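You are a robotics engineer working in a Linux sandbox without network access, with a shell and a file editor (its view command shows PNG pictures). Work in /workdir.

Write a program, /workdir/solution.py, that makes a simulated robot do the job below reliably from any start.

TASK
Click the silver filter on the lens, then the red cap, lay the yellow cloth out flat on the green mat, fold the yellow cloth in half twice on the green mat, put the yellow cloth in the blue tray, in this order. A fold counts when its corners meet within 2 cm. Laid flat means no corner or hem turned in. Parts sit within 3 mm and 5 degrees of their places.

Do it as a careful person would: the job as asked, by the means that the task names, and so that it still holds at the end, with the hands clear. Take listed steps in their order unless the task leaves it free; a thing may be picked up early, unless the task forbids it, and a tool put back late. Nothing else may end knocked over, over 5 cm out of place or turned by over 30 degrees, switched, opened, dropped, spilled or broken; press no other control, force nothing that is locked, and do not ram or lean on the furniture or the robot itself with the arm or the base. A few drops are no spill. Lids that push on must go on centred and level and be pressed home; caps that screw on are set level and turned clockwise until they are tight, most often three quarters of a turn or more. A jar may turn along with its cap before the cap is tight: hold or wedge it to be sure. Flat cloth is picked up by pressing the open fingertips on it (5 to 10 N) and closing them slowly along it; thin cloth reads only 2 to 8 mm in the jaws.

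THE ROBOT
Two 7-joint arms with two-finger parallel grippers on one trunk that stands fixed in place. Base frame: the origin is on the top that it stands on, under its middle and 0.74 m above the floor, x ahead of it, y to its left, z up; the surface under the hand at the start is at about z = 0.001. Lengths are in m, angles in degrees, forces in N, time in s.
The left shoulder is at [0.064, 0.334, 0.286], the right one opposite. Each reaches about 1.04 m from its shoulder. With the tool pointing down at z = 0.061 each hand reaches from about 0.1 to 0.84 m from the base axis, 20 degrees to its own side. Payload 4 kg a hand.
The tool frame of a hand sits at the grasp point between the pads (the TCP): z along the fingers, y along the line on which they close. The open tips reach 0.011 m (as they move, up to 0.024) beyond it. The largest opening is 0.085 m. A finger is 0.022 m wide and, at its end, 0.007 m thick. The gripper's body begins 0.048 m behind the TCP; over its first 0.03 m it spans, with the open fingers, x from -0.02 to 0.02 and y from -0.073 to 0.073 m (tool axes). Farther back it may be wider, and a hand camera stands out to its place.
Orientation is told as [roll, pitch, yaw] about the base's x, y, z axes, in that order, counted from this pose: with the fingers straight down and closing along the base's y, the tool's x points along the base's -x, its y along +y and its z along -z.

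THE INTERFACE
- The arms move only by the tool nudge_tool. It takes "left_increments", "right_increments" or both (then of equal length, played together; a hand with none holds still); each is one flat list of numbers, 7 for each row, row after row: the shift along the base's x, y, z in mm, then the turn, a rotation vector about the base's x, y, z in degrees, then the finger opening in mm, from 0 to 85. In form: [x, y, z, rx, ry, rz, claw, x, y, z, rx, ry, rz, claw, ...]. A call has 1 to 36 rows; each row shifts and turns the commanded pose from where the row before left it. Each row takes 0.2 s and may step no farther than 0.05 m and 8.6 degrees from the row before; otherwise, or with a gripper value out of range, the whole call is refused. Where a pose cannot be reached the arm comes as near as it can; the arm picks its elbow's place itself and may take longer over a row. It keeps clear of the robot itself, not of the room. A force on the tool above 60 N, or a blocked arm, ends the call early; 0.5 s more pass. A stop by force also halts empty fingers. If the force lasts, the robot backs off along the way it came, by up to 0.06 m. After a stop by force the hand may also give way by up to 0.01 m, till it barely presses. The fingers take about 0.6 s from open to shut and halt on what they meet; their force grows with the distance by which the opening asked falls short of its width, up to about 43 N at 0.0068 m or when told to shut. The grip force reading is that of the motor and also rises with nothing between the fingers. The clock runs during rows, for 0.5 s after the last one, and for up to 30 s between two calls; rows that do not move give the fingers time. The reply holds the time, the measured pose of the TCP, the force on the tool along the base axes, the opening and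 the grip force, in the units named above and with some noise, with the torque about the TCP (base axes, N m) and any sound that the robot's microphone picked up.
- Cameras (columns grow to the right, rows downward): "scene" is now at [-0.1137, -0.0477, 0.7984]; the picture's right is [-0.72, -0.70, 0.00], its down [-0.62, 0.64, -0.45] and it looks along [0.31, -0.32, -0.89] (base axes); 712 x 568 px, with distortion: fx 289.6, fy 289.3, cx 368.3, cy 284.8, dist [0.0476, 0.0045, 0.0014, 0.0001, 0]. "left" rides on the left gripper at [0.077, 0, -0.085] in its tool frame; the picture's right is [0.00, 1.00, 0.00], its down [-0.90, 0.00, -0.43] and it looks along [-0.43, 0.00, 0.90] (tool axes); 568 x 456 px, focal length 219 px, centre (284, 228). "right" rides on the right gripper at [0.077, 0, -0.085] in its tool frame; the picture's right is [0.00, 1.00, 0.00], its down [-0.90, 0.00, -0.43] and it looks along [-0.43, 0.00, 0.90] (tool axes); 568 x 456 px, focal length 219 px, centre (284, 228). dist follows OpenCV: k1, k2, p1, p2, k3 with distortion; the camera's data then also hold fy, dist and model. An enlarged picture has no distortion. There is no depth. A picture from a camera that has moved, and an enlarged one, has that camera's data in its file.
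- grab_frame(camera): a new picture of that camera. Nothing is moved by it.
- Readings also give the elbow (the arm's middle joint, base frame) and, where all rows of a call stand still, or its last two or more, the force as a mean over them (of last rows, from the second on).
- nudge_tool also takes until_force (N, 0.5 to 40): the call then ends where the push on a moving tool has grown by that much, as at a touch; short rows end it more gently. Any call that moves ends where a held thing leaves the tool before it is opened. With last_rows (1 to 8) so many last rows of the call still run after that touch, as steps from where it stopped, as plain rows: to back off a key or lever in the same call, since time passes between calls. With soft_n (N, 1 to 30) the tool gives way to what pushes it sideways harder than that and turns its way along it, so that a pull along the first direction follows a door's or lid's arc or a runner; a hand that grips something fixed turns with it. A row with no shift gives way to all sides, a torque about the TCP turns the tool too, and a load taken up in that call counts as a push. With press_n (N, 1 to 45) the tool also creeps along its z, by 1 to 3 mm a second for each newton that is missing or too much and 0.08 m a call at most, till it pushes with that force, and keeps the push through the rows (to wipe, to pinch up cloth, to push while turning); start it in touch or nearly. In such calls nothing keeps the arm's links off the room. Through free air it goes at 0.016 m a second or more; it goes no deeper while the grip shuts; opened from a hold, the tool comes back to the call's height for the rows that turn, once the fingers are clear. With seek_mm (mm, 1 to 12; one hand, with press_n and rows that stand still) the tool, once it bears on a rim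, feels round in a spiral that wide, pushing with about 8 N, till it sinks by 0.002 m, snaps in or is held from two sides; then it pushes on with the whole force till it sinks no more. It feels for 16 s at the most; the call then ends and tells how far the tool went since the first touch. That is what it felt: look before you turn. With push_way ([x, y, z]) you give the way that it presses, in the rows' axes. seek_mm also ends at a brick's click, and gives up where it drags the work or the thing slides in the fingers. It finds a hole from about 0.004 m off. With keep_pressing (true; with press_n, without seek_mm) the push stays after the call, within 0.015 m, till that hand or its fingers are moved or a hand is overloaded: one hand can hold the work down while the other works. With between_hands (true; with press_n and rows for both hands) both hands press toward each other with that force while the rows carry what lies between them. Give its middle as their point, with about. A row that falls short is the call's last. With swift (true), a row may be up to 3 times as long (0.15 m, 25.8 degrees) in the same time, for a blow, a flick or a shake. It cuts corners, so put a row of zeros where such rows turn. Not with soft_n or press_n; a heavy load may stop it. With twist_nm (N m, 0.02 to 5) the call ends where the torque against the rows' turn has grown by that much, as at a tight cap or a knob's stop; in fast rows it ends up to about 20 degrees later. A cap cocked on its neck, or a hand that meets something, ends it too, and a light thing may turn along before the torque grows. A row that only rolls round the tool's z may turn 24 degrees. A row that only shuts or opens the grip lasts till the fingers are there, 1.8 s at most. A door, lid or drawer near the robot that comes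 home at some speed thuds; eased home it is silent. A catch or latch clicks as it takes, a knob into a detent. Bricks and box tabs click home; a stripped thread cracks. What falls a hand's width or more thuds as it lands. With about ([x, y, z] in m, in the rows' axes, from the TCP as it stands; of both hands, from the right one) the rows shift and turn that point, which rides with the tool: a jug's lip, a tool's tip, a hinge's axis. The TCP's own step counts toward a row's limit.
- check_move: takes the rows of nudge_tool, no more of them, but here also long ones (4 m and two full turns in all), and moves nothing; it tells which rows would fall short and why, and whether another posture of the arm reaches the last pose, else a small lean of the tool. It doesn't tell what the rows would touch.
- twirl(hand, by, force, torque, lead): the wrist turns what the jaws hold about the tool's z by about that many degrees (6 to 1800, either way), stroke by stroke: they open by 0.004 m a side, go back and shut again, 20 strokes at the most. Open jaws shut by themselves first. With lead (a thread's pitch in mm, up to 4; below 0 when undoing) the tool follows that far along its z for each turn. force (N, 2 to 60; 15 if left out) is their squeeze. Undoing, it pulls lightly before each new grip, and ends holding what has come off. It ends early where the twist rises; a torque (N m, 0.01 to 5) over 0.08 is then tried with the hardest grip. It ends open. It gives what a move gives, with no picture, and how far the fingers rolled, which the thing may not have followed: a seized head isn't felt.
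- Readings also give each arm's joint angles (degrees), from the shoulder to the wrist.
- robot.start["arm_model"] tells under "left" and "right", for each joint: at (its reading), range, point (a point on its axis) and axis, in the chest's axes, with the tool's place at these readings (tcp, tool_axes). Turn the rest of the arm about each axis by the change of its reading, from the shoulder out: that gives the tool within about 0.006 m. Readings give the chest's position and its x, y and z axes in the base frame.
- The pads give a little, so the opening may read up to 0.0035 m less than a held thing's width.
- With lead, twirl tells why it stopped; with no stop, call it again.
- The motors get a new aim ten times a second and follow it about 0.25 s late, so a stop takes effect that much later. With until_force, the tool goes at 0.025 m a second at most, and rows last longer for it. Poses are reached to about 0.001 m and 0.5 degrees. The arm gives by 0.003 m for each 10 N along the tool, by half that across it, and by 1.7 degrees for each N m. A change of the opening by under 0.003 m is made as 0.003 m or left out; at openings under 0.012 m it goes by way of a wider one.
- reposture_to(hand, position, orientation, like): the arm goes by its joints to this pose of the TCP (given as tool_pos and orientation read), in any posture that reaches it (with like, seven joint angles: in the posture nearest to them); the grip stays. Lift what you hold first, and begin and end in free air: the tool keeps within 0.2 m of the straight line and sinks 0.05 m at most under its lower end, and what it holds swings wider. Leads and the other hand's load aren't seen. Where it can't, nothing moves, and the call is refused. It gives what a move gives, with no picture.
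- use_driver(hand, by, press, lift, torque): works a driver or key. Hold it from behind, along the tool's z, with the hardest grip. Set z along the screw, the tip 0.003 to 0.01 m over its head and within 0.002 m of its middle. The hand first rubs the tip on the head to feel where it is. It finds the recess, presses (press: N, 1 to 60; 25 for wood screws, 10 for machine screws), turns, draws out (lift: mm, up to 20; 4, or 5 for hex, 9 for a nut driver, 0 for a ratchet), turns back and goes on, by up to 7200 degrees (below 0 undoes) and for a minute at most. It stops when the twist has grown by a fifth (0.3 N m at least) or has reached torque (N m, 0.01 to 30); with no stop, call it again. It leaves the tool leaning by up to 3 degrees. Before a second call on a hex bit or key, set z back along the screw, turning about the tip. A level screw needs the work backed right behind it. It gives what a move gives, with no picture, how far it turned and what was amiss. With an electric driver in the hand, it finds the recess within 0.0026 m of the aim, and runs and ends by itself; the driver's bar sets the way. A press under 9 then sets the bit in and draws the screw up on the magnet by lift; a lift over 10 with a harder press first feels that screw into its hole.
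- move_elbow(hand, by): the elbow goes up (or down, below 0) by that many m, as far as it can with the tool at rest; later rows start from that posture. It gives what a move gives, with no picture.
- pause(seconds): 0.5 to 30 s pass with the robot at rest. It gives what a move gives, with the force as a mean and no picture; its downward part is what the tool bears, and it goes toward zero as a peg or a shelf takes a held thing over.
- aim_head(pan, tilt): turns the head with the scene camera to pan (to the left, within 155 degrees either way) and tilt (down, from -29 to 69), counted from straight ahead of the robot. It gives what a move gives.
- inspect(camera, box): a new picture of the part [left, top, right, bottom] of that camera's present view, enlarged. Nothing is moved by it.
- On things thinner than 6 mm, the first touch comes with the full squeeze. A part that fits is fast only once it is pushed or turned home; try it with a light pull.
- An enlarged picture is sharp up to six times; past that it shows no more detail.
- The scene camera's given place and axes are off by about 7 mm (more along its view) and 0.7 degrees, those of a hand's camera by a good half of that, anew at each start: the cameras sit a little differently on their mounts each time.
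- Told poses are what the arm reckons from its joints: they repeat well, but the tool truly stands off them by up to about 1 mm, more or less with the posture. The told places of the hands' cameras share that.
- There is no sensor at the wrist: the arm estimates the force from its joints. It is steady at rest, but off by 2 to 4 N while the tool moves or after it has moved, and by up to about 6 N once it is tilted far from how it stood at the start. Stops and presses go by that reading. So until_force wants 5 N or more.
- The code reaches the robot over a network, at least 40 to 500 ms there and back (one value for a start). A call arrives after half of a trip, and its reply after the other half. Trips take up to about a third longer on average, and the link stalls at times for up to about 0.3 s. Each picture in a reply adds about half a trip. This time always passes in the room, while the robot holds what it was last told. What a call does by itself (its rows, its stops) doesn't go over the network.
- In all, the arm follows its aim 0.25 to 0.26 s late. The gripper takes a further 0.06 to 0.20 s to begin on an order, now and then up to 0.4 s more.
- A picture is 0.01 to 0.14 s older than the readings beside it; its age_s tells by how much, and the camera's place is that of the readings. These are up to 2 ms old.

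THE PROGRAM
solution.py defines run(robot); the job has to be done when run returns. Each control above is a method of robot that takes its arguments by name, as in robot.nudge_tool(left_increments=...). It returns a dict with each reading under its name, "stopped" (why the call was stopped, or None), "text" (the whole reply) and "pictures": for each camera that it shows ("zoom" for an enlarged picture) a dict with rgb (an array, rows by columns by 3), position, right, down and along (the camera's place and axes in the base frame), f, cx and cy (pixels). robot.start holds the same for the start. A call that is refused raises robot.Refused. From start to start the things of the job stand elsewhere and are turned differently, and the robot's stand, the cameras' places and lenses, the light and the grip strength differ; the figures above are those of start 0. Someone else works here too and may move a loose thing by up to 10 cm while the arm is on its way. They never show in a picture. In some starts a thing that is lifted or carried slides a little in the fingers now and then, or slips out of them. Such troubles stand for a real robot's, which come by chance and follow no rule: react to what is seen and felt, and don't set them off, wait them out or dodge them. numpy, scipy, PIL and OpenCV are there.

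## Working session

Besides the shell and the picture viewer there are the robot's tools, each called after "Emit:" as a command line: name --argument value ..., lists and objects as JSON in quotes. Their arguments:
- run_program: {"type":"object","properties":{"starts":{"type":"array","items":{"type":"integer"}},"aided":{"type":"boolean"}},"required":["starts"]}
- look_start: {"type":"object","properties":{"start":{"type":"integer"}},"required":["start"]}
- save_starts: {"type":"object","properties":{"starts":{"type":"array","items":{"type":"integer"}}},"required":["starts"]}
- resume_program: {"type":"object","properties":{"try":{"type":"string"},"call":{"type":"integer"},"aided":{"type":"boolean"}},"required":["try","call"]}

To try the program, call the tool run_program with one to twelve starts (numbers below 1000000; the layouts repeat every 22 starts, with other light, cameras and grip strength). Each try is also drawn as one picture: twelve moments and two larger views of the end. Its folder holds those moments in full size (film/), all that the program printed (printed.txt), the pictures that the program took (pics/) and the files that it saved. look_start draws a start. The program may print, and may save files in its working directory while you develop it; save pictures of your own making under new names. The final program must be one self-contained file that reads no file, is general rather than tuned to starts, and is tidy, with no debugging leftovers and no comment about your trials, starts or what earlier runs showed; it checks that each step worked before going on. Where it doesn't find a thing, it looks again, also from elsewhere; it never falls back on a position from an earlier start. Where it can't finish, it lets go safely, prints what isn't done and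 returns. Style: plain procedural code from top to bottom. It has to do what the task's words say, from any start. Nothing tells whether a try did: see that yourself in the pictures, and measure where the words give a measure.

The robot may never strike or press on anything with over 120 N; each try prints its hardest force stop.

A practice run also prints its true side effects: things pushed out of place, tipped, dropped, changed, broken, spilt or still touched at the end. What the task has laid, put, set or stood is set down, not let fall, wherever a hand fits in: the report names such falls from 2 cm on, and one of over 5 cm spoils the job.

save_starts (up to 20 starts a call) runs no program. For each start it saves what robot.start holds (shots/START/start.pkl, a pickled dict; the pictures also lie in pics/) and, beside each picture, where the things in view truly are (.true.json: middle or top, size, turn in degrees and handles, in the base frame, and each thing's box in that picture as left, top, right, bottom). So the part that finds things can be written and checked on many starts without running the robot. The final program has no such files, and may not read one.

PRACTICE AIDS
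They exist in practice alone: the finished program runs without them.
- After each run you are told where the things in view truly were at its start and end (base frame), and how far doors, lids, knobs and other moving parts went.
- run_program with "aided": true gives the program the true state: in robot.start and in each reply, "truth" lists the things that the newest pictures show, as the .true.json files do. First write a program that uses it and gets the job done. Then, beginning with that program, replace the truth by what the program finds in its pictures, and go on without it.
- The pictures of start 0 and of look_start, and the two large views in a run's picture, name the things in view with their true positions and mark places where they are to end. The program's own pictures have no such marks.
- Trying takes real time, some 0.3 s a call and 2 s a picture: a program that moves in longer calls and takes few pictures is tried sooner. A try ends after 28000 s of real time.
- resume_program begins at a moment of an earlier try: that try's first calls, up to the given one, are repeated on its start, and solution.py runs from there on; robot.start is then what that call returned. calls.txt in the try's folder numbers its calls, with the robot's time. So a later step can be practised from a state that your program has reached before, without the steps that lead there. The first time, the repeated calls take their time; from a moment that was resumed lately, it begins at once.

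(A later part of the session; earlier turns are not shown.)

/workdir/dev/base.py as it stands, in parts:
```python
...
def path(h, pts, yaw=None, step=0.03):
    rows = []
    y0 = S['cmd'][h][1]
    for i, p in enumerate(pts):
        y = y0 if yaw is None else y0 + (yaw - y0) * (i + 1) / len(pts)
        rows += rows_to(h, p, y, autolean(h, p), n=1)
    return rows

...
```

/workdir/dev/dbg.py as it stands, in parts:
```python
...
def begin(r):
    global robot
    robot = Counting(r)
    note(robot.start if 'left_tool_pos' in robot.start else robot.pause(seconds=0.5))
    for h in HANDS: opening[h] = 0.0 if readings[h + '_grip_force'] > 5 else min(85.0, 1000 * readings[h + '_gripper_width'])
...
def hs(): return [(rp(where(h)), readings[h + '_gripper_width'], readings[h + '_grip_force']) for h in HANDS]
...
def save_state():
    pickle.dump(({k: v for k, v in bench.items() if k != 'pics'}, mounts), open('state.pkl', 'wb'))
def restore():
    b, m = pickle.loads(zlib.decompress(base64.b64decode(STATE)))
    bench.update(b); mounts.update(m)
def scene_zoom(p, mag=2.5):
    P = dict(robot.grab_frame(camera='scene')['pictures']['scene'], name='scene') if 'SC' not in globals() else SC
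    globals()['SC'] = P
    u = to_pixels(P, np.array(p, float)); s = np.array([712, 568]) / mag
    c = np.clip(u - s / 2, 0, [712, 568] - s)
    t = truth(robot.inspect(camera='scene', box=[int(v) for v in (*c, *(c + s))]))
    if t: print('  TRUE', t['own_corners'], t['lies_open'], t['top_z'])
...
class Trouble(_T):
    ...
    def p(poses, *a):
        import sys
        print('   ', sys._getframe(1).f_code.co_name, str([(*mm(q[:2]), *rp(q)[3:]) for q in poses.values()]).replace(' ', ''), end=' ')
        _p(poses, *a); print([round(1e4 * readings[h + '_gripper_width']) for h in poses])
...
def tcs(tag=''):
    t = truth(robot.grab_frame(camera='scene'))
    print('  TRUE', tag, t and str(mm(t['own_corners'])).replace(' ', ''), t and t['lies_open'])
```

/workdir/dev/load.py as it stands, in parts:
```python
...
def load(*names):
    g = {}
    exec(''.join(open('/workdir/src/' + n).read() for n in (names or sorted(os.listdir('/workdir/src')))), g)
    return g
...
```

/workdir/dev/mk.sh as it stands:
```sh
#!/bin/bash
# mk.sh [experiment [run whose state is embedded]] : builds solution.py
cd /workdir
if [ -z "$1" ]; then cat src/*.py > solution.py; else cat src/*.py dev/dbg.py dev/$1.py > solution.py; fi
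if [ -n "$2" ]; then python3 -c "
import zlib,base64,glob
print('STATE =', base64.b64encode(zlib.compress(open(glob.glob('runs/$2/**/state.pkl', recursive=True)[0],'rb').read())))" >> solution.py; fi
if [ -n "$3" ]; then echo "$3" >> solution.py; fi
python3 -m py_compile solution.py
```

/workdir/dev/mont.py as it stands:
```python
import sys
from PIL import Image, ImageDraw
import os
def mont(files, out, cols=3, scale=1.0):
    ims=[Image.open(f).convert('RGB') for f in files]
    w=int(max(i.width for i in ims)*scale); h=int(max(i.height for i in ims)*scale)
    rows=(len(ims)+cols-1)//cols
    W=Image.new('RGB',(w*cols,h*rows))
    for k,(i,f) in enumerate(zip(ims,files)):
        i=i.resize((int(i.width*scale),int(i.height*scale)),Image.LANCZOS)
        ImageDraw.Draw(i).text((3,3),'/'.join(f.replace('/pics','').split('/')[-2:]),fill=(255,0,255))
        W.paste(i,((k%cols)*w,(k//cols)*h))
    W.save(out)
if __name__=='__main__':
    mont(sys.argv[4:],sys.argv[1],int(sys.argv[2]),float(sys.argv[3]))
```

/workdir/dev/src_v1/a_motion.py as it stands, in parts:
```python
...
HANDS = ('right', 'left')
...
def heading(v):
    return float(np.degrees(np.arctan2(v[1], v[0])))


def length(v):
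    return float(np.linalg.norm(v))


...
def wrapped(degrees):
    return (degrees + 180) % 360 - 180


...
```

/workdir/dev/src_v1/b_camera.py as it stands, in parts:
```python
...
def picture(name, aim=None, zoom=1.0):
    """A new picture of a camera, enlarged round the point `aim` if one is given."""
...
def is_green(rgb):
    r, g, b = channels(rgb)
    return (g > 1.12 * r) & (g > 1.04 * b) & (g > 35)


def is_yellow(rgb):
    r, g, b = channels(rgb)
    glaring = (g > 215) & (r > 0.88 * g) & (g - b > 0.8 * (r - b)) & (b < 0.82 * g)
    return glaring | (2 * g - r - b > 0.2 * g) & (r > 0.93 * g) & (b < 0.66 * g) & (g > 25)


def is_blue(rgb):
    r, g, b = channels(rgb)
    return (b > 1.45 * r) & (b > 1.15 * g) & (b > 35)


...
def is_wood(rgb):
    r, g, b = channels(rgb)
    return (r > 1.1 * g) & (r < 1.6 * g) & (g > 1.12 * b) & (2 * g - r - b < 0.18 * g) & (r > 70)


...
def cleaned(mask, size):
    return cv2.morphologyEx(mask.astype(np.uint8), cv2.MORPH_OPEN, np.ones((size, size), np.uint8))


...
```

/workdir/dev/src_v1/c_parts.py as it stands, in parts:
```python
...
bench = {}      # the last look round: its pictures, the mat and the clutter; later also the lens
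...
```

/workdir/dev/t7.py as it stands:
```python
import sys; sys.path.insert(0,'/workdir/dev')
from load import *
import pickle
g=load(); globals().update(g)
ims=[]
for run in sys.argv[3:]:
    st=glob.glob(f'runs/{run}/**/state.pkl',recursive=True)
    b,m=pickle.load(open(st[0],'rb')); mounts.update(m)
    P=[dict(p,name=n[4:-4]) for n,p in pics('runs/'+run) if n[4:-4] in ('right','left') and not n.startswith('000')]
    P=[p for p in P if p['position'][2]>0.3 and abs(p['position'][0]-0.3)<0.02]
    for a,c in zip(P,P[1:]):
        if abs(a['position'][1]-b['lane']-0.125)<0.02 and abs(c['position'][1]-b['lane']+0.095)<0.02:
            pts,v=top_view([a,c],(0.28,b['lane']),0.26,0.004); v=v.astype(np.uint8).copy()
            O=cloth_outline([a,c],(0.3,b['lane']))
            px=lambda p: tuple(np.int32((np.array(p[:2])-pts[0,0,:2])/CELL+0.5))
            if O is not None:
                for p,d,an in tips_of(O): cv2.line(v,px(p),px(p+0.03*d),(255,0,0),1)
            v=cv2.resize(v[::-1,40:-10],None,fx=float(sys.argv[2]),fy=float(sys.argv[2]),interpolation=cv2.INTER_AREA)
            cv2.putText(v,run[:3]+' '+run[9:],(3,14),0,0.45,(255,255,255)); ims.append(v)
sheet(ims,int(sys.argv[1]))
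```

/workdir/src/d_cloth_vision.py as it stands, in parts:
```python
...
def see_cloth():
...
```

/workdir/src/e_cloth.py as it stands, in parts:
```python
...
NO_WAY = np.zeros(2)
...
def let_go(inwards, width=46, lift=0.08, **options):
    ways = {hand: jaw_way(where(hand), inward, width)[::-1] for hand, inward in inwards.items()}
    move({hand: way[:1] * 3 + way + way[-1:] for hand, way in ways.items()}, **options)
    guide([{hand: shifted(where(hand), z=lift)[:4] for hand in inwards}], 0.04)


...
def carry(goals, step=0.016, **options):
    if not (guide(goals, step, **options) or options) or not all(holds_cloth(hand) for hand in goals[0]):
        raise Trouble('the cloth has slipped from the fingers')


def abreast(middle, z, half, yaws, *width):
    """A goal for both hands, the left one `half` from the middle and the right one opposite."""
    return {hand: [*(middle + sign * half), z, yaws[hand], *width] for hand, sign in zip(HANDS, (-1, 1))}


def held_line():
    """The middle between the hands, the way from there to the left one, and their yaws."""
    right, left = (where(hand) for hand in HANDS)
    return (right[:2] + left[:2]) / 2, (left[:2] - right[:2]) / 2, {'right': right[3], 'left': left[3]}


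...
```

```bash
cd /workdir && cat dev/load.py; cat runs/067_start1/printed.txt; cat > dev/t8.py <<'E'
import sys; sys.path.insert(0,'/workdir/dev')
from load import *
g=load(); globals().update(g)
from PIL import Image
def L(p): return np.array(Image.open(p).convert('RGB'))
ims=[]
for a,b in (('005','017'),('020','035')):
    A,B=L(f'runs/067_start1/pics/{a}_scene.png'),L(f'runs/067_start1/pics/{b}_scene.png')
    filled=[is_yellow(x)|is_blue(x) for x in (A,B)]
    bare=[is_green(x)|is_wood(x)&~f for x,f in zip((A,B),filled)]
    m=cleaned(filled[0]&bare[1]|bare[0]&filled[1],3)
    print(m.sum())
    C=B.copy(); C[m>0]=(255,0,255)
    ims+= [A,C]
Image.fromarray(np.vstack([np.hstack(ims[:2]),np.hstack(ims[2:])])).save('my/m.png')
E
python3 dev/t8.py
```

```text
import json, glob, cv2, numpy as np, os
def pic(path):
    d = json.load(open(path[:-4] + '.json'))
    d = {k: np.array(v) if isinstance(v, list) else v for k, v in d.items()}
    d['rgb'] = cv2.imread(path)[:, :, ::-1].copy()
    return d
def pics(run, pat='*'):
    return [(os.path.basename(p), pic(p)) for p in sorted(glob.glob(f'/workdir/{run}/pics/{pat}.png'))]
def load(*names):
    g = {}
    exec(''.join(open('/workdir/src/' + n).read() for n in (names or sorted(os.listdir('/workdir/src')))), g)
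    return g
def sheet(ims, cols, path='/workdir/my/m.png', rgb=True):
    H = max(i.shape[0] for i in ims); W = max(i.shape[1] for i in ims)
    ims = [np.pad(i if i.ndim == 3 else np.dstack([i] * 3), ((0, H - i.shape[0] + 2), (0, W - i.shape[1] + 2), (0, 0))) for i in ims]
    while len(ims) % cols: ims.append(ims[0] * 0)
    o = np.vstack([np.hstack(ims[i:i + cols]) for i in range(0, len(ims), cols)])
    cv2.imwrite(path, o[:, :, ::-1] if rgb else o)
  16 see_cloth #9 (a0.430,[201,340,138,310],(0.43,[[36,-458,15],[142,-629,3],[293,-351,3],[306,-248,10]]))
    draw_open [(79,-461,94,-1,21),(266,-267,113,0,0)]   TROUBLE 34 the cloth or the tray has been moved [([0.08,-0.487,0.068,94,-1,21],0.0479,0.1),([0.266,-0.268,0.072,113,0,0],0.0483,0.0)]
  58 see_cloth #23 (a0.430,[200,341,137,310],(0.43,[[36,-458,15],[142,-629,3],[293,-351,3],[306,-248,10]]))
    draw_open [(79,-460,83,3,24),(266,-267,113,0,0)] [31, 31]
  144 see_cloth #46 (a0.723,[292,280,258,331],(0.69,[[185,-547,3],[433,-520,3],[319,-214,3],[184,-207,25]]))
    draw_open [(397,-493,230,0,0),(333,-258,194,0,0)]   TROUBLE 169 the cloth or the tray has been moved [([0.397,-0.493,0.071,230,0,0],0.0483,0.1),([0.334,-0.258,0.073,194,0,0],0.0483,0.1)]
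  201 see_cloth #60 (a0.723,[288,284,256,331],(0.69,[[185,-547,3],[433,-520,3],[319,-214,3],[184,-207,25]]))
    draw_open [(398,-492,51,0,0),(333,-258,194,0,0)] [37, 112]
  281 see_cloth #82 (a0.637,[281,297,371,218],(0.59,[[398,-486,6],[177,-521,3],[152,-222,8],[315,-204,3]]))
    draw_open [(363,-461,235,0,0),(276,-226,120,0,0)] miss ['right'] [24, 31]
  385 see_cloth #108 (a0.790,[270,339,269,341],(0.77,[[175,-563,7],[377,-532,3],[386,-198,3],[178,-249,4]]))
    draw_open [(353,-514,239,0,0),(356,-233,137,0,0)]   TROUBLE 407 the cloth or the tray has been moved [([0.353,-0.514,0.072,240,0,0],0.0483,0.1),([0.357,-0.233,0.072,137,0,0],0.049,0.0)]
  437 see_cloth #122 (a0.789,[270,338,270,339],(0.77,[[175,-563,7],[377,-532,3],[386,-198,3],[178,-249,4]]))
    draw_open [(353,-512,241,0,0),(356,-232,137,0,0)] [31, 37]
  see_cloth (a0.772,[244,350,307,342],(0.76,[[378,-596,12],[157,-544,4],[185,-220,5],[448,-255,9]]))
NOT DONE
  TRUE end [[378,-596,12],[157,-544,4],[185,-220,5],[448,-255,9]] 0.76
100
0
```

View /workdir/my/m.png

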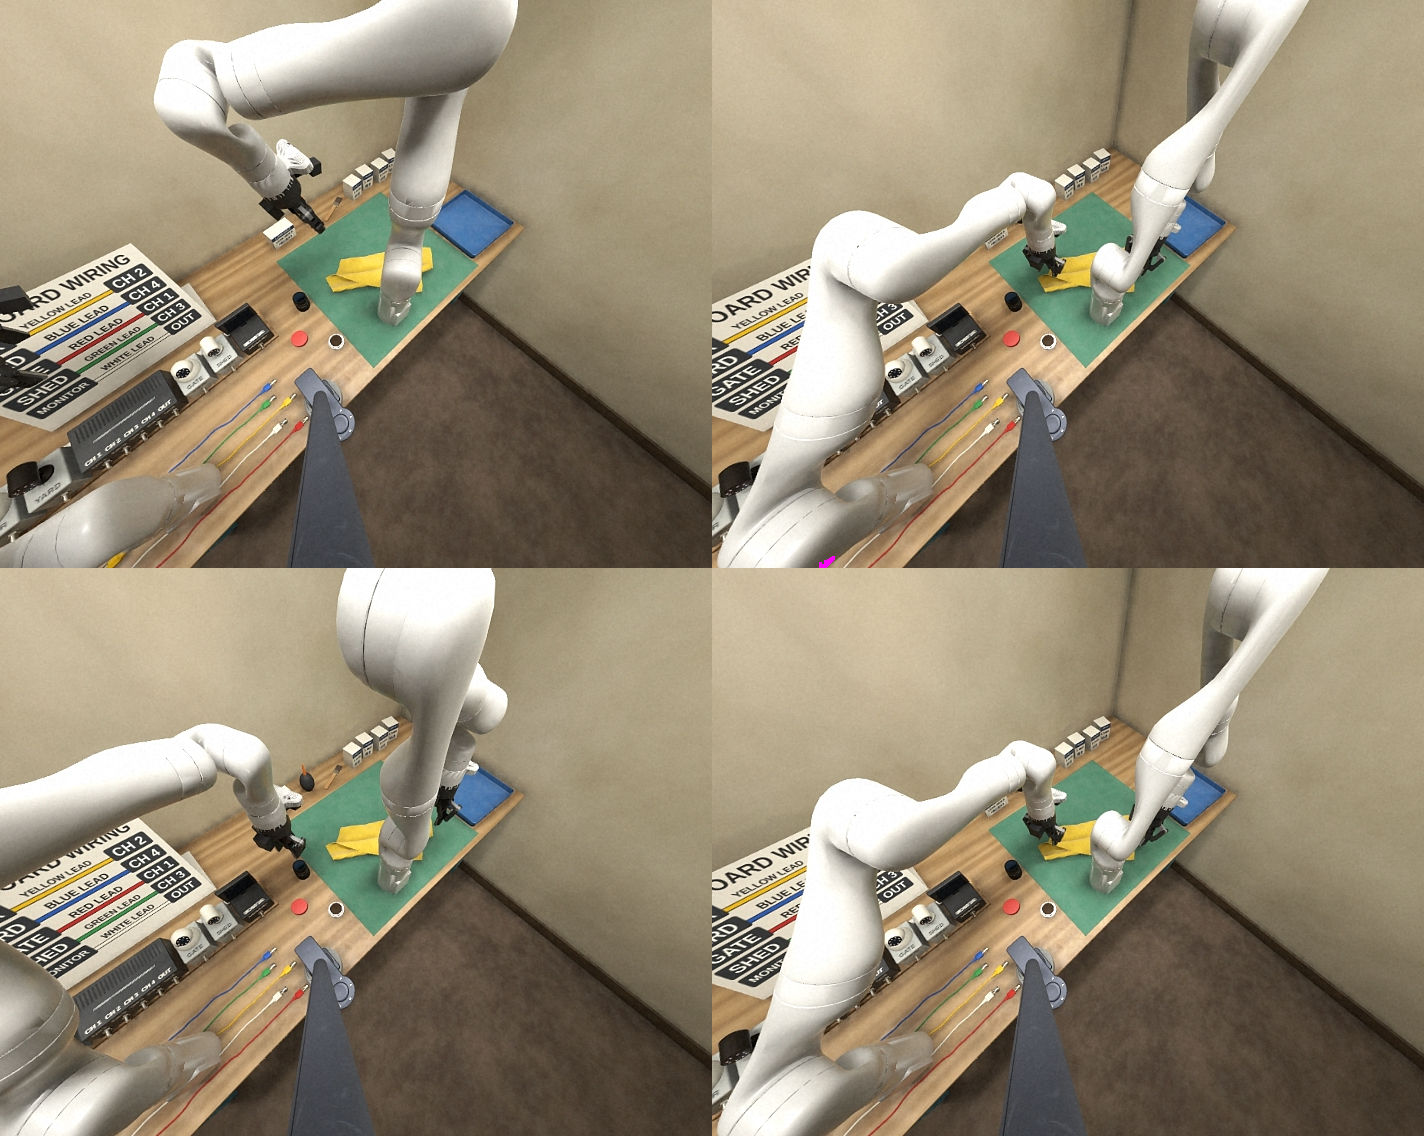

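```bash
cd /workdir && sed -i 's/for p,d,an in tips_of(O): cv2.line(v,px(p),px(p+0.03\*d),(255,0,0),1)/for p,d,an,cl in tips_of(O): cv2.line(v,px(p),px(p+0.03*d),(0,0,255) if cl else (255,0,0),1)/' dev/t7.py && python3 dev/t7.py 6 0.62 067_start1 067_start5 067_start9 067_start15; for s in 5 9 15 18 21; do echo == $s; cut -c1-230 runs/067_start$s/printed.txt | grep -v "has been moved"; done
```

```text
== 5
  13 see_cloth #9 (a0.439,[202,345,137,312],(0.42,[[138,-507,15],[318,-596,3],[300,-281,3],[255,-186,10]]))
  52 see_cloth #23 (a0.439,[204,344,137,311],(0.42,[[138,-507,15],[318,-596,3],[300,-281,3],[255,-186,10]]))
  87 see_cloth #37 (a0.439,[202,345,137,311],(0.42,[[138,-507,15],[318,-596,3],[300,-281,3],[255,-186,10]]))
  126 see_cloth #51 (a0.440,[204,343,138,312],(0.42,[[138,-507,15],[318,-596,3],[300,-281,3],[255,-186,10]]))
  166 see_cloth #65 (a0.439,[204,345,136,312],(0.42,[[138,-507,15],[318,-596,3],[300,-281,3],[255,-186,10]]))
  201 see_cloth #79 (a0.439,[204,344,139,310],(0.42,[[138,-507,15],[318,-596,3],[300,-281,3],[255,-186,10]]))
    draw_open [(174,-487,118,-6,11),(230,-223,144,0,0)] [24, 38]
  279 see_cloth #101 (a0.746,[299,264,276,338],(0.72,[[152,-524,3],[436,-501,3],[339,-190,3],[183,-185,12]]))
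  see_cloth (a0.745,[299,318,221,335],(0.72,[[152,-524,3],[436,-501,3],[339,-190,3],[183,-185,12]]))
NOT DONE
  TRUE end [[152,-524,3],[436,-501,3],[339,-190,3],[183,-185,12]] 0.72
== 9
  19 see_cloth #11 (a0.426,[201,346,134,310],(0.43,[[61,-549,15],[211,-681,3],[276,-372,3],[259,-270,11]]))
    draw_open [(100,-539,108,-3,9),(223,-301,126,0,0)] miss ['right'] [23, 33]
   ! 67.4 ['stopped in row 5 (right hand): the held thing left the tool; the commanded pose is now the measured one']
  TROUBLE 67 the cloth has slipped from the fingers [([0.094,-0.55,0.08,109,0,1],0.0,0.0),([0.228,-0.294,0.079,127,0,0],0.0026,15.2)]
  96 see_cloth #34 (a0.397,[195,348,122,289],(0.4,[[73,-517,3],[202,-671,3],[276,-371,3],[248,-273,6]]))
  151 see_cloth #50 (a0.398,[197,352,121,289],(0.4,[[73,-517,3],[202,-671,3],[276,-371,3],[248,-273,6]]))
  202 see_cloth #66 (a0.398,[197,352,121,290],(0.4,[[73,-517,3],[202,-671,3],[276,-371,3],[248,-273,6]]))
  268 see_cloth #82 (a0.398,[198,350,125,286],(0.4,[[73,-517,3],[202,-671,3],[276,-371,3],[248,-273,6]]))
    draw_open [(150,-613,57,0,0),(225,-306,205,0,0)] [26, 36]
  351 see_cloth #104 (a0.419,[262,293,233,221],(0.41,[[192,-421,3],[207,-562,3],[337,-304,4],[158,-157,20]]))
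  403 see_cloth #118 (a0.420,[268,292,234,224],(0.41,[[192,-421,3],[207,-562,3],[337,-304,4],[158,-157,20]]))
    draw_open [(186,-523,194,-9,-2),(291,-316,104,0,0)] [26, 23]
  see_cloth (a0.805,[292,348,276,347],(0.79,[[416,-538,5],[172,-502,4],[175,-210,15],[410,-189,10]]))
NOT DONE
  TRUE end [[416,-538,5],[172,-502,4],[175,-210,15],[410,-189,10]] 0.79
== 15
  14 see_cloth #9 (a0.433,[204,344,135,312],(0.43,[[114,-404,15],[227,-571,3],[367,-287,3],[376,-183,11]]))
    draw_open [(155,-405,97,-3,27),(336,-206,119,0,0)] [24, 32]
  92 see_cloth #32 (a0.705,[286,330,216,319],(0.69,[[143,-486,3],[418,-472,3],[328,-149,3],[169,-149,8]]))
  141 see_cloth #46 (a0.705,[287,333,215,319],(0.69,[[143,-486,3],[418,-472,3],[328,-149,3],[169,-149,8]]))
    lay_out [(386,-446,275,0,0),(321,-188,123,0,0)] [32, 28]
  218 see_cloth #69 (a1.009,[345,353,345,353],(0.99,[[111,-516,3],[460,-504,5],[457,-157,6],[109,-161,3]]))
    fold [(427,-459,271,0,0),(424,-206,271,0,0)] [71, 28]
  306 see_cloth #93 (a0.521,[172,360,180,349],(0.51,[[274,-517,3],[277,-510,15],[262,-167,14],[268,-165,3]]))
    fold [(281,-195,362,0,0),(420,-181,182,0,0)] [60, 32]
  384 see_cloth #116 (a0.263,[176,176,181,166],(0.26,[[261,-346,3],[260,-339,6],[259,-348,15],[269,-341,21]]))
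    into_tray [(279,-312,181,-6,0)] [32]
  439 see_cloth #138 (a0.312,[179,217,235,170],(0.32,[[260,-603,37],[61,-836,5],[63,-849,13],[69,-843,18]]))
  TROUBLE 439 the cloth's corners are out of reach [([0.3,-0.61,0.3,90,0,-20],0.0848,0.1),([0.33,0.28,0.33,90,0,0],0.0237,0.1)]
  see_cloth (a0.312,[180,215,238,168],(0.32,[[260,-603,37],[61,-836,5],[63,-849,13],[69,-843,18]]))
NOT DONE
  TRUE end [[260,-603,37],[61,-836,5],[63,-849,13],[69,-843,18]] 0.32
== 18
  26 see_cloth #12 (a0.440,[202,343,142,312],(0.43,[[165,-428,15],[347,-512,3],[320,-197,3],[274,-104,10]]))
    draw_open [(201,-405,121,-9,15),(250,-142,-35,0,0)] [43, 49]
  102 see_cloth #35 (a0.727,[310,326,227,316],(0.7,[[171,-486,3],[437,-467,3],[348,-152,3],[174,-143,14]]))
  152 see_cloth #49 (a0.727,[312,324,228,315],(0.7,[[171,-486,3],[437,-467,3],[348,-152,3],[174,-143,14]]))
  204 see_cloth #63 (a0.728,[309,265,280,315],(0.7,[[171,-486,3],[437,-467,3],[348,-152,3],[174,-143,14]]))
  254 see_cloth #77 (a0.728,[312,324,230,315],(0.7,[[171,-486,3],[437,-467,3],[348,-152,3],[174,-143,14]]))
  305 see_cloth #91 (a0.728,[310,325,229,317],(0.7,[[171,-486,3],[437,-467,3],[348,-152,3],[174,-143,14]]))
  356 see_cloth #105 (a0.728,[311,324,230,315],(0.7,[[171,-486,3],[437,-467,3],[348,-152,3],[174,-143,14]]))
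  see_cloth (a0.727,[307,325,231,314],(0.7,[[171,-486,3],[437,-467,3],[348,-152,3],[174,-143,14]]))
NOT DONE
  TRUE end [[171,-486,3],[437,-467,3],[348,-152,3],[174,-143,14]] 0.7
== 21
  32 see_cloth #11 (a0.452,[142,313,199,347],(0.43,[[240,64,15],[51,131,3],[105,-181,3],[160,-269,11]]))
  76 see_cloth #27 (a0.452,[141,313,199,347],(0.43,[[240,64,15],[51,131,3],[105,-181,3],[160,-269,11]]))
  120 see_cloth #43 (a0.451,[139,314,199,349],(0.43,[[240,64,15],[51,131,3],[105,-181,3],[160,-269,11]]))
  177 see_cloth #59 (a0.453,[140,315,197,350],(0.43,[[240,64,15],[51,131,3],[105,-181,3],[160,-269,11]]))
  221 see_cloth #75 (a0.452,[141,314,199,347],(0.43,[[240,64,15],[51,131,3],[105,-181,3],[160,-269,11]]))
  266 see_cloth #91 (a0.453,[144,309,200,348],(0.43,[[240,64,15],[51,131,3],[105,-181,3],[160,-269,11]]))
  310 see_cloth #107 (a0.452,[143,311,200,347],(0.43,[[240,64,15],[51,131,3],[105,-181,3],[160,-269,11]]))
  see_cloth (a0.453,[143,312,199,348],(0.43,[[240,64,15],[51,131,3],[105,-181,3],[160,-269,11]]))
NOT DONE
  TRUE end [[240,64,15],[51,131,3],[105,-181,3],[160,-269,11]] 0.43
```

View /workdir/my/m.png

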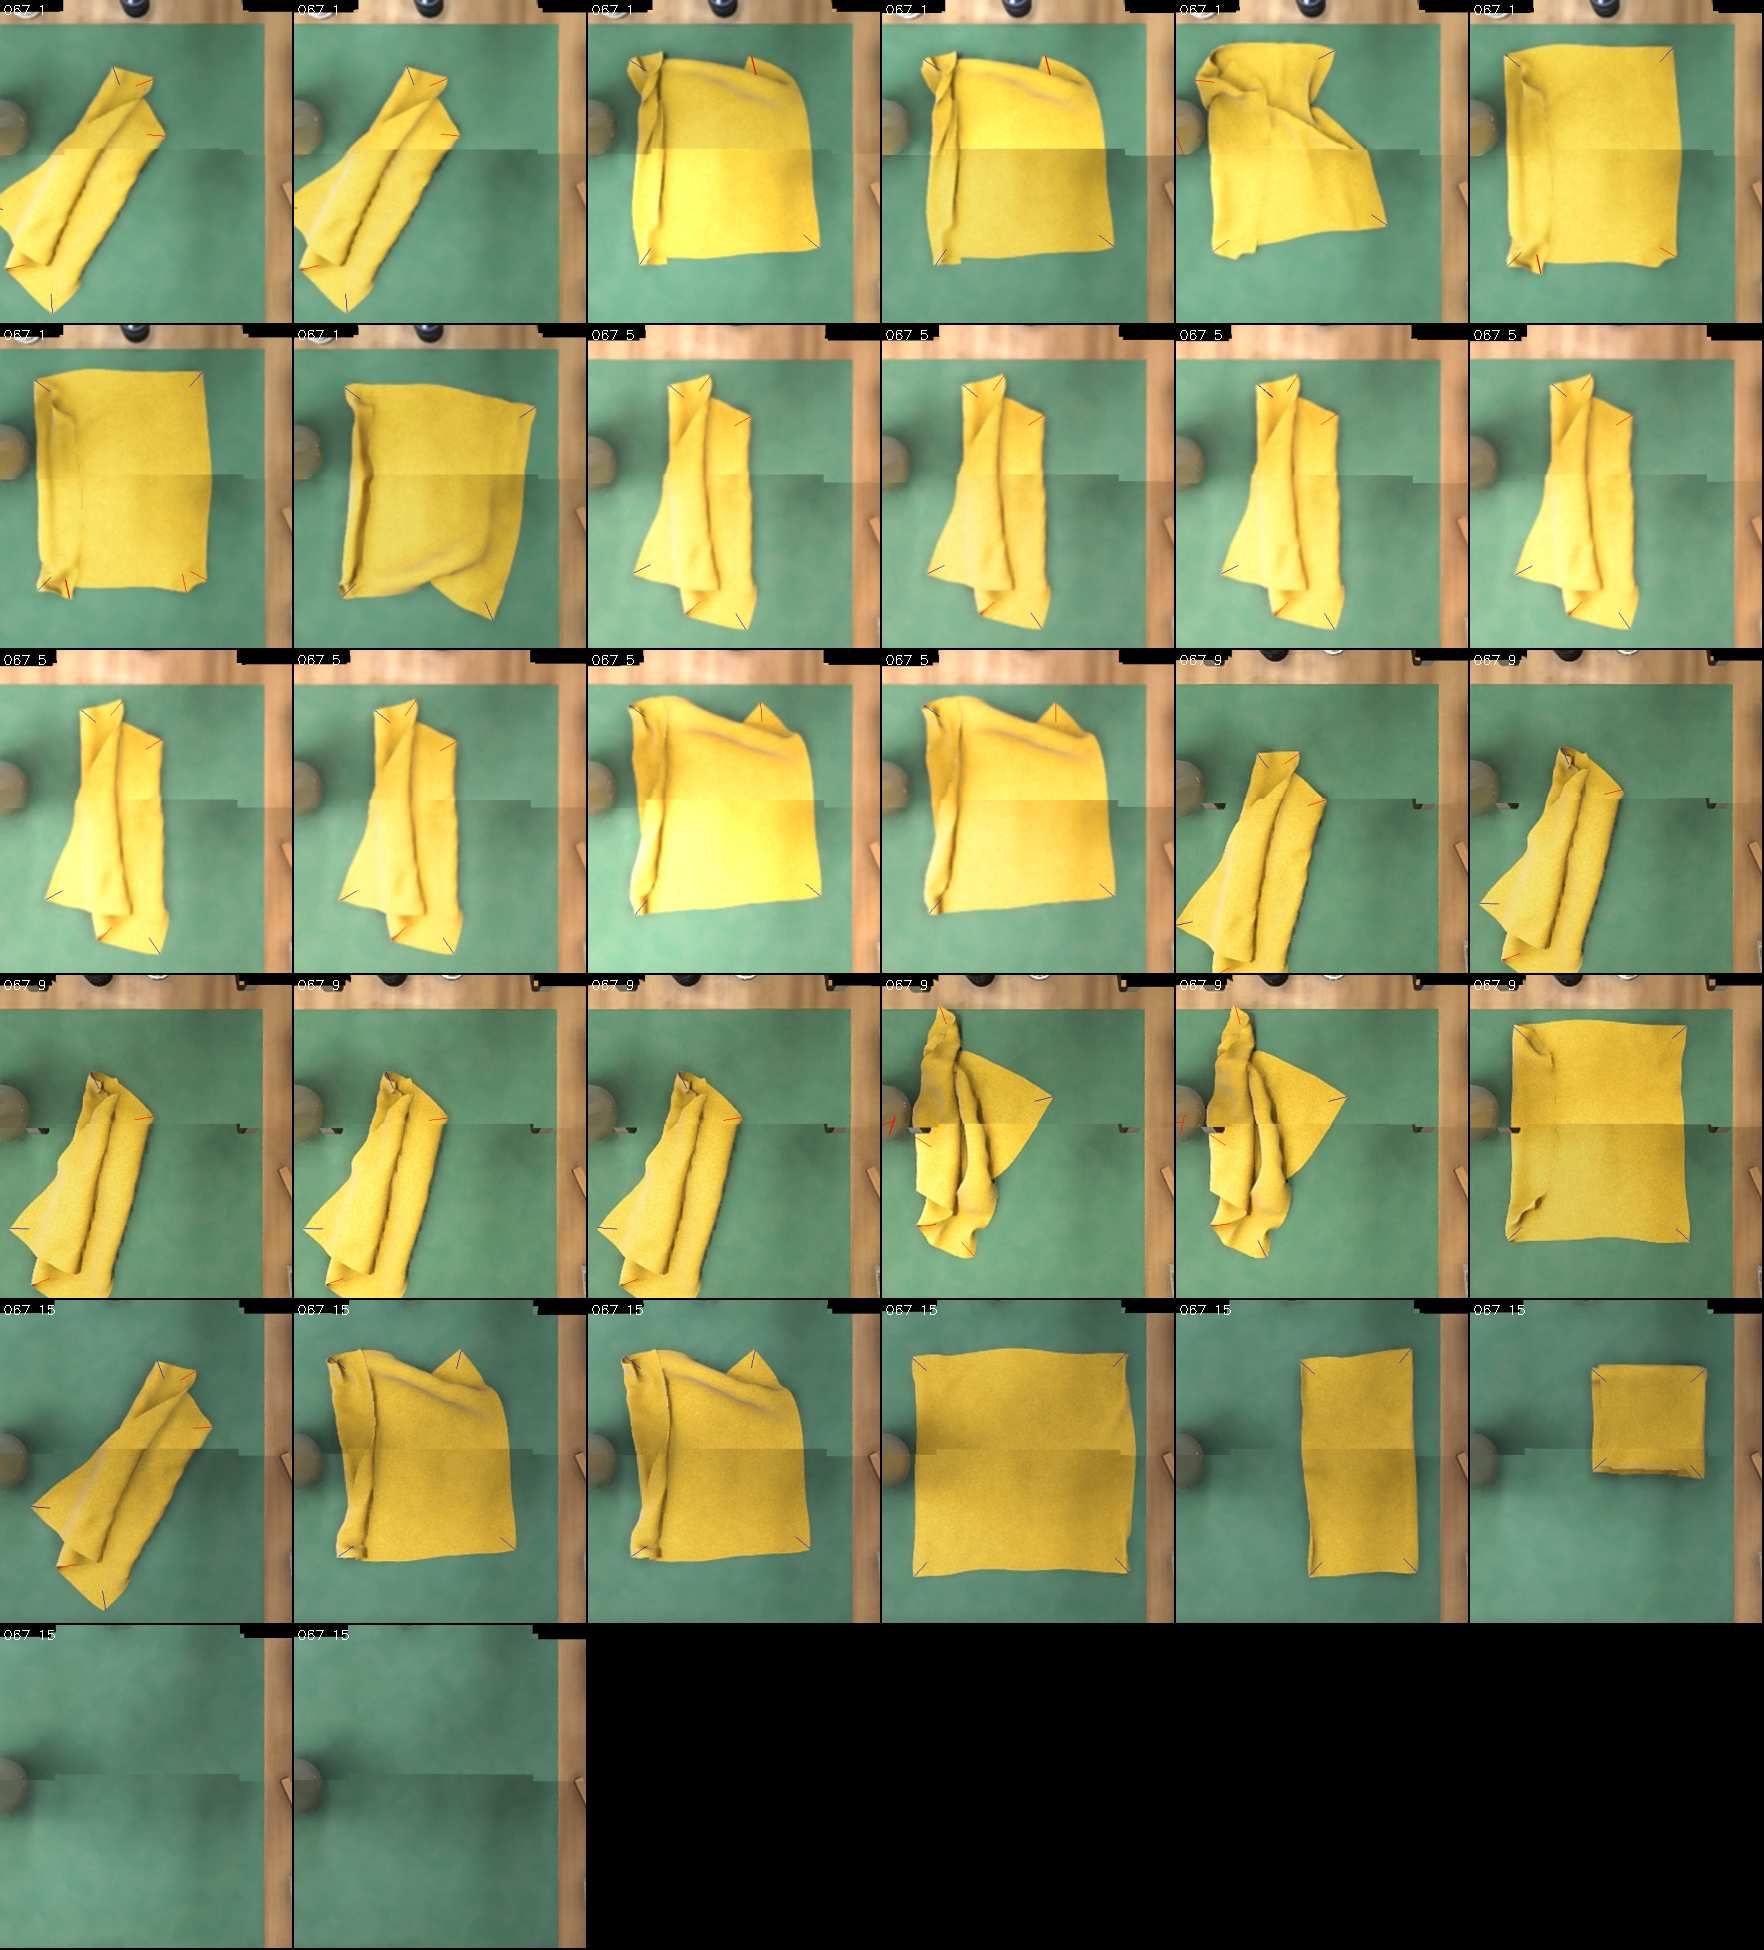

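```bash
cd /workdir && sed -n 1,40p runs/067_start18/calls.txt | cut -c1-150; cat dev/q7.py; cat dev/q6.py
```

```text
1 3.5 s reposture_to
2 6.4 s reposture_to
3 6.8 s grab_frame
4 8.4 s grab_frame
5 10.2 s reposture_to
6 10.6 s grab_frame
7 14.2 s reposture_to
8 14.6 s grab_frame
9 23.2 s reposture_to
10 26.1 s reposture_to
11 26.4 s grab_frame
12 28.2 s grab_frame
13 33.0 s reposture_to
14 35.8 s reposture_to
15 40.2 s reposture_to
16 41.7 s nudge_tool
17 42.1 s grab_frame
18 44.2 s nudge_tool
19 52.5 s nudge_tool
20 54.7 s nudge_tool
21 56.6 s nudge_tool
22 65.3 s nudge_tool
23 73.3 s nudge_tool
24 78.0 s nudge_tool
25 79.6 s nudge_tool
26 80.0 s grab_frame
27 81.6 s nudge_tool
28 85.6 s reposture_to
29 87.2 s nudge_tool
30 88.7 s nudge_tool
31 97.6 s reposture_to
32 97.9 s grab_frame
33 101.6 s reposture_to
34 102.0 s grab_frame
35 103.6 s grab_frame
36 116.0 s reposture_to
37 121.5 s reposture_to
38 122.9 s nudge_tool
39 123.3 s grab_frame
40 124.7 s nudge_tool
def run(r):
    begin(r); restore()
    C = np.array(truth(robot.grab_frame(camera='scene'))['own_corners'])
    for k, yaw in ((1, 90), (2, 270)):
        p = C[k]
        pose = wound('right', [p[0], p[1] + (-0.05 if yaw == 90 else 0.05), 0.03, yaw, *(20 * unit(yaw))])
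        rise('right'); swing('right', at_height(pose, 0.15)); move({'right': [pose]})
        picture('right', p, 4)
def tcorners():
    return np.array(truth(robot.grab_frame(camera='scene'))['own_corners'])[:, :2]
def run(r):
    begin(r); restore()
    lane, far = bench['lane'], bench['far'] + 0.005
    C = tcorners(); A, B = C[PAIR[0]], C[PAIR[1]]
    v = direction(B - A); u = np.array([-v[1], v[0]]); turn = wrapped(90 - heading(v))
    inw = {'right': u, 'left': u}; d = TAIL + JW / 2000; bite = TAIL + JW / 1000
    spots = {'right': (A + d * u + 0.016 * v, u), 'left': (B + d * u - 0.016 * v, u)}
    x0 = max(far - 0.352, 0.09)
    track = [(0.3, 0.3), (x0, 0.39 - bite), (x0, 0.365 - bite), (far - bite - 0.02, 0.045), (far - bite, 0.012 + TAIL), (far - bite - BACK, 0.005)]
    later = [({hand: [x, lane + sign * 0.158, z] for hand, sign in zip(HANDS, (-1, 1))}, turn) for x, z in (track[1], track[-1])]
    cost, poses = plan_pinches(spots, 0, later); print(cost, [rp(p) for p in poses.values()])
    for h in HANDS:
        rise(h); swing(h, at_height(poses[h], 0.15))
    pinch(poses, inw, JW); print(hs())
    middle, half, yaws = held_line()
    carry([abreast(middle, 0.08, half, yaws)])
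    if length(half) < 0.158: carry([abreast(middle, 0.08, direction(half) * 0.158, yaws)], 0.003, until_force=7)
    half = np.array([0, length(held_line()[1]) - 0.001]); print(half)
    yaws = {hand: yaw + turn for hand, yaw in yaws.items()}
    carry([abreast(np.array([x, lane]), z, half, yaws) for x, z in track[:3]]); tc()
    carry([abreast(np.array([x, lane]), z, half, yaws) for x, z in track[3:]]); print(hs()); tc()
    if PRESS:
        play({h: jaw_rows(jaw_steps(JW)[::-1], np.array([-1.0, 0])) + [[1000 * BACK / 4, 0, 0, 0, 0, 0, JW]] * 4 for h in HANDS}, press_n=4, push_way=[0, 0, -1])
    else:
        play({h: jaw_rows(jaw_steps(JW + 10)[::-1], np.array([-1.0, 0])) for h in HANDS})
    move({h: [shifted(where(h), z=0.08)] for h in HANDS})
    for h in HANDS: picture(h, where(h)[:3] * [1, 1, 0], 3)
    O = see_cloth(); tc(); print(area_of(O) / SIDE ** 2, lies_flat(O), quadrangle(O).round(3).tolist()); save_state()
```

```bash
cd /workdir && cat > dev/q14.py <<'E'
def run(r):
    begin(r); restore()
    lane, far = bench['lane'], bench['far']
    _, half, yaws = held_line(); print(hs())
    turn = wrapped(90 - heading(half))
    yaws = {h: yaws[h] + turn for h in HANDS}
    half = np.array([0, length(half) - 0.002])
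    def go(track, step=0.016, **o):
        carry([abreast(np.array([p[0], lane + (p[2] if len(p) > 2 else 0)]), p[1], half, yaws) for p in track], step)
    def shot():
        scene_zoom([0.4, lane, 0.1], 3); picture('left')
    for t in TRACKS:
        go(t); shot()
    let_go(dict.fromkeys(HANDS, NO_WAY), 48, press_n=4, push_way=[0, 0, -1])
    O = see_cloth(); tcs(); save_state()
E
dev/mk.sh q14 067_start18 "TRACKS=[[(0.3,0.2),(0.483,0.37)],[(0.483,0.33),(0.46,0.29),(0.2,0.28)],[(0.3,0.37),(0.483,0.37)],[(0.483,0.33),(0.258,0.2),(0.153,0.015)]]"
```

```text
(no output)
```

Emit:
resume_program --try "runs/067_start18" --call 21 --aided true

```text
start 18: the program ran to its end; ended at 119 s after 26 calls; force stops 0; side effects: none; picture: runs/068_start18/film.png
truly, at the start (base frame, m): zoom lens middle [0.27, 0.001, 0.033], turned -32.0 degrees; silver filter middle [0.131, 0.046, 0.011], turned -63.0 degrees; red cap middle [0.123, -0.033, 0.007], turned 92.0 degrees; yellow cloth middle [0.273, -0.311, 0.012], its own corners [[0.165, -0.428, 0.015], [0.347, -0.512, 0.003], [0.32, -0.197, 0.003], [0.274, -0.104, 0.01]], 43% lying open; green mat top [0.228, -0.33, 0.002], turned 90.0 degrees; lens tray top [0.137, -0.74, 0.004], turned -87.0 degrees; white stock carton middle [0.558, -0.5, 0.038], turned -84.0 degrees; white stock carton middle [0.57, -0.578, 0.038], turned -93.0 degrees; white stock carton middle [0.563, -0.14, 0.03], turned -86.0 degrees; white stock carton middle [0.558, -0.656, 0.038], turned -88.0 degrees; dusting brush middle [0.548, -0.381, 0.004], turned -65.0 degrees; dust blower middle [0.568, -0.27, 0.063], turned 90.0 degrees; white stock carton middle [0.57, -0.734, 0.038], turned -99.0 degrees
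truly, at the end (base frame, m): zoom lens middle [0.27, 0.001, 0.033], turned -32.0 degrees; silver filter middle [0.131, 0.046, 0.011], turned -63.0 degrees; red cap middle [0.123, -0.033, 0.007], turned 92.0 degrees; yellow cloth middle [0.252, -0.314, 0.006], its own corners [[0.177, -0.494, 0.003], [0.432, -0.467, 0.003], [0.373, -0.118, 0.004], [0.18, -0.151, 0.019]], 76% lying open; green mat top [0.228, -0.33, 0.002], turned 90.0 degrees; lens tray top [0.137, -0.74, 0.004], turned -87.0 degrees; wiring chart middle [0.517, 0.415, 0.133], turned -90.0 degrees; white stock carton middle [0.558, -0.5, 0.038], turned -84.0 degrees; blue patch plug middle [0.138, 0.195, 0.008], turned -25.0 degrees; dusting brush middle [0.548, -0.381, 0.004], turned -65.0 degrees; dust blower middle [0.568, -0.27, 0.063], turned 90.0 degrees; green patch plug middle [0.103, 0.22, 0.008], turned -25.0 degrees; white stock carton middle [0.57, -0.578, 0.038], turned -93.0 degrees; yellow patch plug middle [0.068, 0.175, 0.008], turned -25.0 degrees
[([0.199, -0.411, 0.08, 121, -9, 6], 0.0019, 23.7), ([0.251, -0.139, 0.079, -36, 0, 0], 0.0027, 23.9)]
  TRUE [[0.492, -0.494, 0.338], [0.507, -0.477, 0.069], [0.455, -0.137, 0.104], [0.493, -0.169, 0.358]] 0.11 0.394
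  TRUE [[0.209, -0.496, 0.25], [0.284, -0.466, 0.003], [0.187, -0.132, 0.021], [0.208, -0.168, 0.273]] 0.2 0.305
  TRUE [[0.493, -0.495, 0.339], [0.511, -0.478, 0.07], [0.464, -0.136, 0.106], [0.493, -0.171, 0.359]] 0.11 0.396
  TRUE [[0.169, -0.494, 0.003], [0.432, -0.468, 0.003], [0.371, -0.12, 0.004], [0.162, -0.169, 0.02]] 0.73 0.039
  TRUE  [[177,-494,3],[432,-467,3],[373,-118,4],[180,-151,19]] 0.76
```

```bash
cd /workdir && python3 dev/mont.py my/m.png 4 0.75 $(ls runs/068_start18/pics/*zoom.png | tail -4) $(ls runs/068_start18/pics/*left.png | tail -4)
```

```text
(no output)
```

View /workdir/my/m.png

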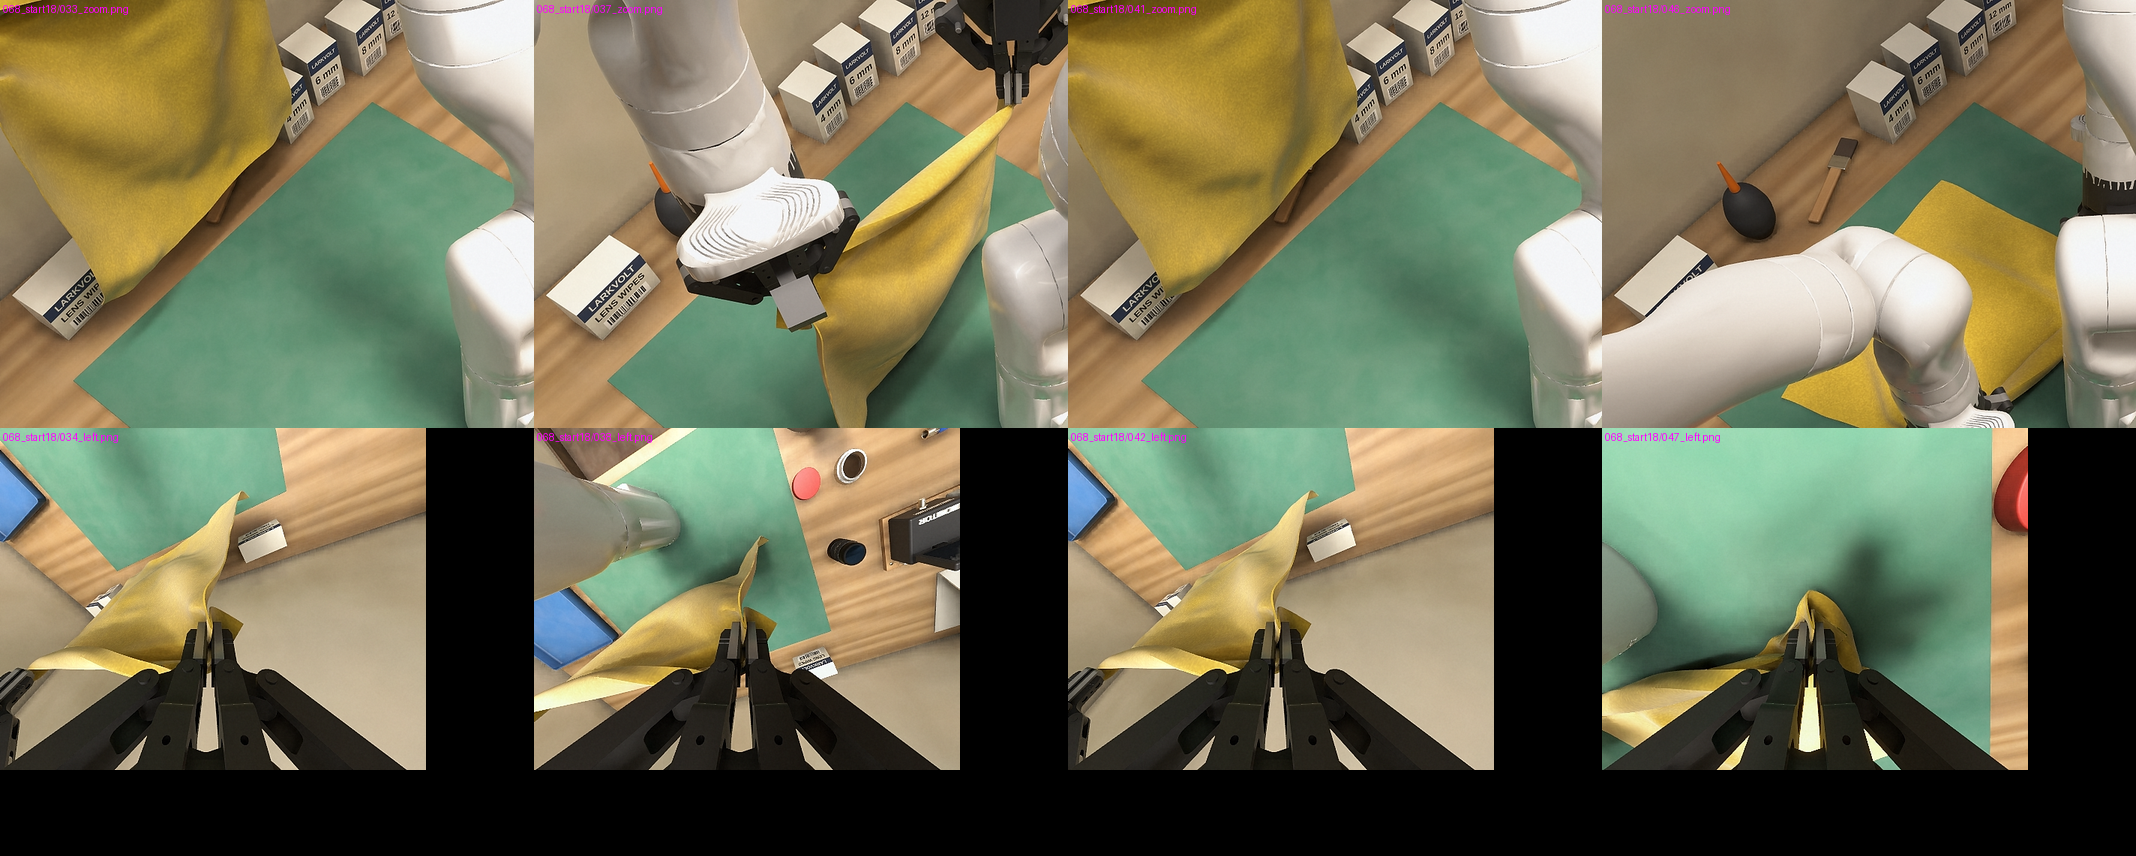

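```bash
cd /workdir && dev/mk.sh q14 067_start18 "TRACKS=[[(0.3,0.2),(0.483,0.33)],[(0.483,0.285),(0.40,0.25)],[(0.25,0.17),(0.153,0.015)]]"
```

```text
(no output)
```

Emit:
resume_program --try "runs/067_start18" --call 21 --aided true

```text
start 18: the program ran to its end; ended at 105 s after 22 calls; force stops 0; side effects: none; picture: runs/069_start18/film.png
truly, at the start (base frame, m): zoom lens middle [0.27, 0.001, 0.033], turned -32.0 degrees; silver filter middle [0.131, 0.046, 0.011], turned -63.0 degrees; red cap middle [0.123, -0.033, 0.007], turned 92.0 degrees; yellow cloth middle [0.273, -0.311, 0.012], its own corners [[0.165, -0.428, 0.015], [0.347, -0.512, 0.003], [0.32, -0.197, 0.003], [0.274, -0.104, 0.01]], 43% lying open; green mat top [0.228, -0.33, 0.002], turned 90.0 degrees; lens tray top [0.137, -0.74, 0.004], turned -87.0 degrees; white stock carton middle [0.558, -0.5, 0.038], turned -84.0 degrees; white stock carton middle [0.57, -0.578, 0.038], turned -93.0 degrees; white stock carton middle [0.563, -0.14, 0.03], turned -86.0 degrees; white stock carton middle [0.558, -0.656, 0.038], turned -88.0 degrees; dusting brush middle [0.548, -0.381, 0.004], turned -65.0 degrees; dust blower middle [0.568, -0.27, 0.063], turned 90.0 degrees; white stock carton middle [0.57, -0.734, 0.038], turned -99.0 degrees
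truly, at the end (base frame, m): zoom lens middle [0.27, 0.001, 0.033], turned -32.0 degrees; silver filter middle [0.131, 0.046, 0.011], turned -63.0 degrees; red cap middle [0.123, -0.033, 0.007], turned 92.0 degrees; yellow cloth middle [0.258, -0.314, 0.006], its own corners [[0.177, -0.497, 0.003], [0.446, -0.463, 0.003], [0.386, -0.112, 0.004], [0.196, -0.199, 0.012]], 82% lying open; green mat top [0.228, -0.33, 0.002], turned 90.0 degrees; lens tray top [0.137, -0.74, 0.004], turned -87.0 degrees; wiring chart middle [0.517, 0.415, 0.133], turned -90.0 degrees; white stock carton middle [0.558, -0.5, 0.038], turned -84.0 degrees; blue patch plug middle [0.138, 0.195, 0.008], turned -25.0 degrees; dusting brush middle [0.548, -0.381, 0.004], turned -65.0 degrees; dust blower middle [0.568, -0.27, 0.063], turned 90.0 degrees; green patch plug middle [0.103, 0.22, 0.008], turned -25.0 degrees; white stock carton middle [0.57, -0.578, 0.038], turned -93.0 degrees; yellow patch plug middle [0.068, 0.175, 0.008], turned -25.0 degrees
[([0.199, -0.411, 0.08, 121, -9, 6], 0.0019, 23.7), ([0.251, -0.139, 0.079, -36, 0, 0], 0.0027, 23.9)]
  TRUE [[0.493, -0.494, 0.298], [0.506, -0.476, 0.028], [0.458, -0.136, 0.066], [0.492, -0.168, 0.318]] 0.11 0.354
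  TRUE [[0.409, -0.497, 0.221], [0.497, -0.472, 0.001], [0.406, -0.139, 0.004], [0.408, -0.17, 0.244]] 0.25 0.276
  TRUE [[0.171, -0.495, 0.003], [0.446, -0.463, 0.003], [0.385, -0.112, 0.004], [0.162, -0.167, 0.014]] 0.78 0.041
  TRUE  [[177,-497,3],[446,-463,3],[386,-112,4],[196,-199,12]] 0.82
```

```bash
cd /workdir && python3 dev/t7.py 4 0.8 068_start18 069_start18
```

```text
(no output)
```

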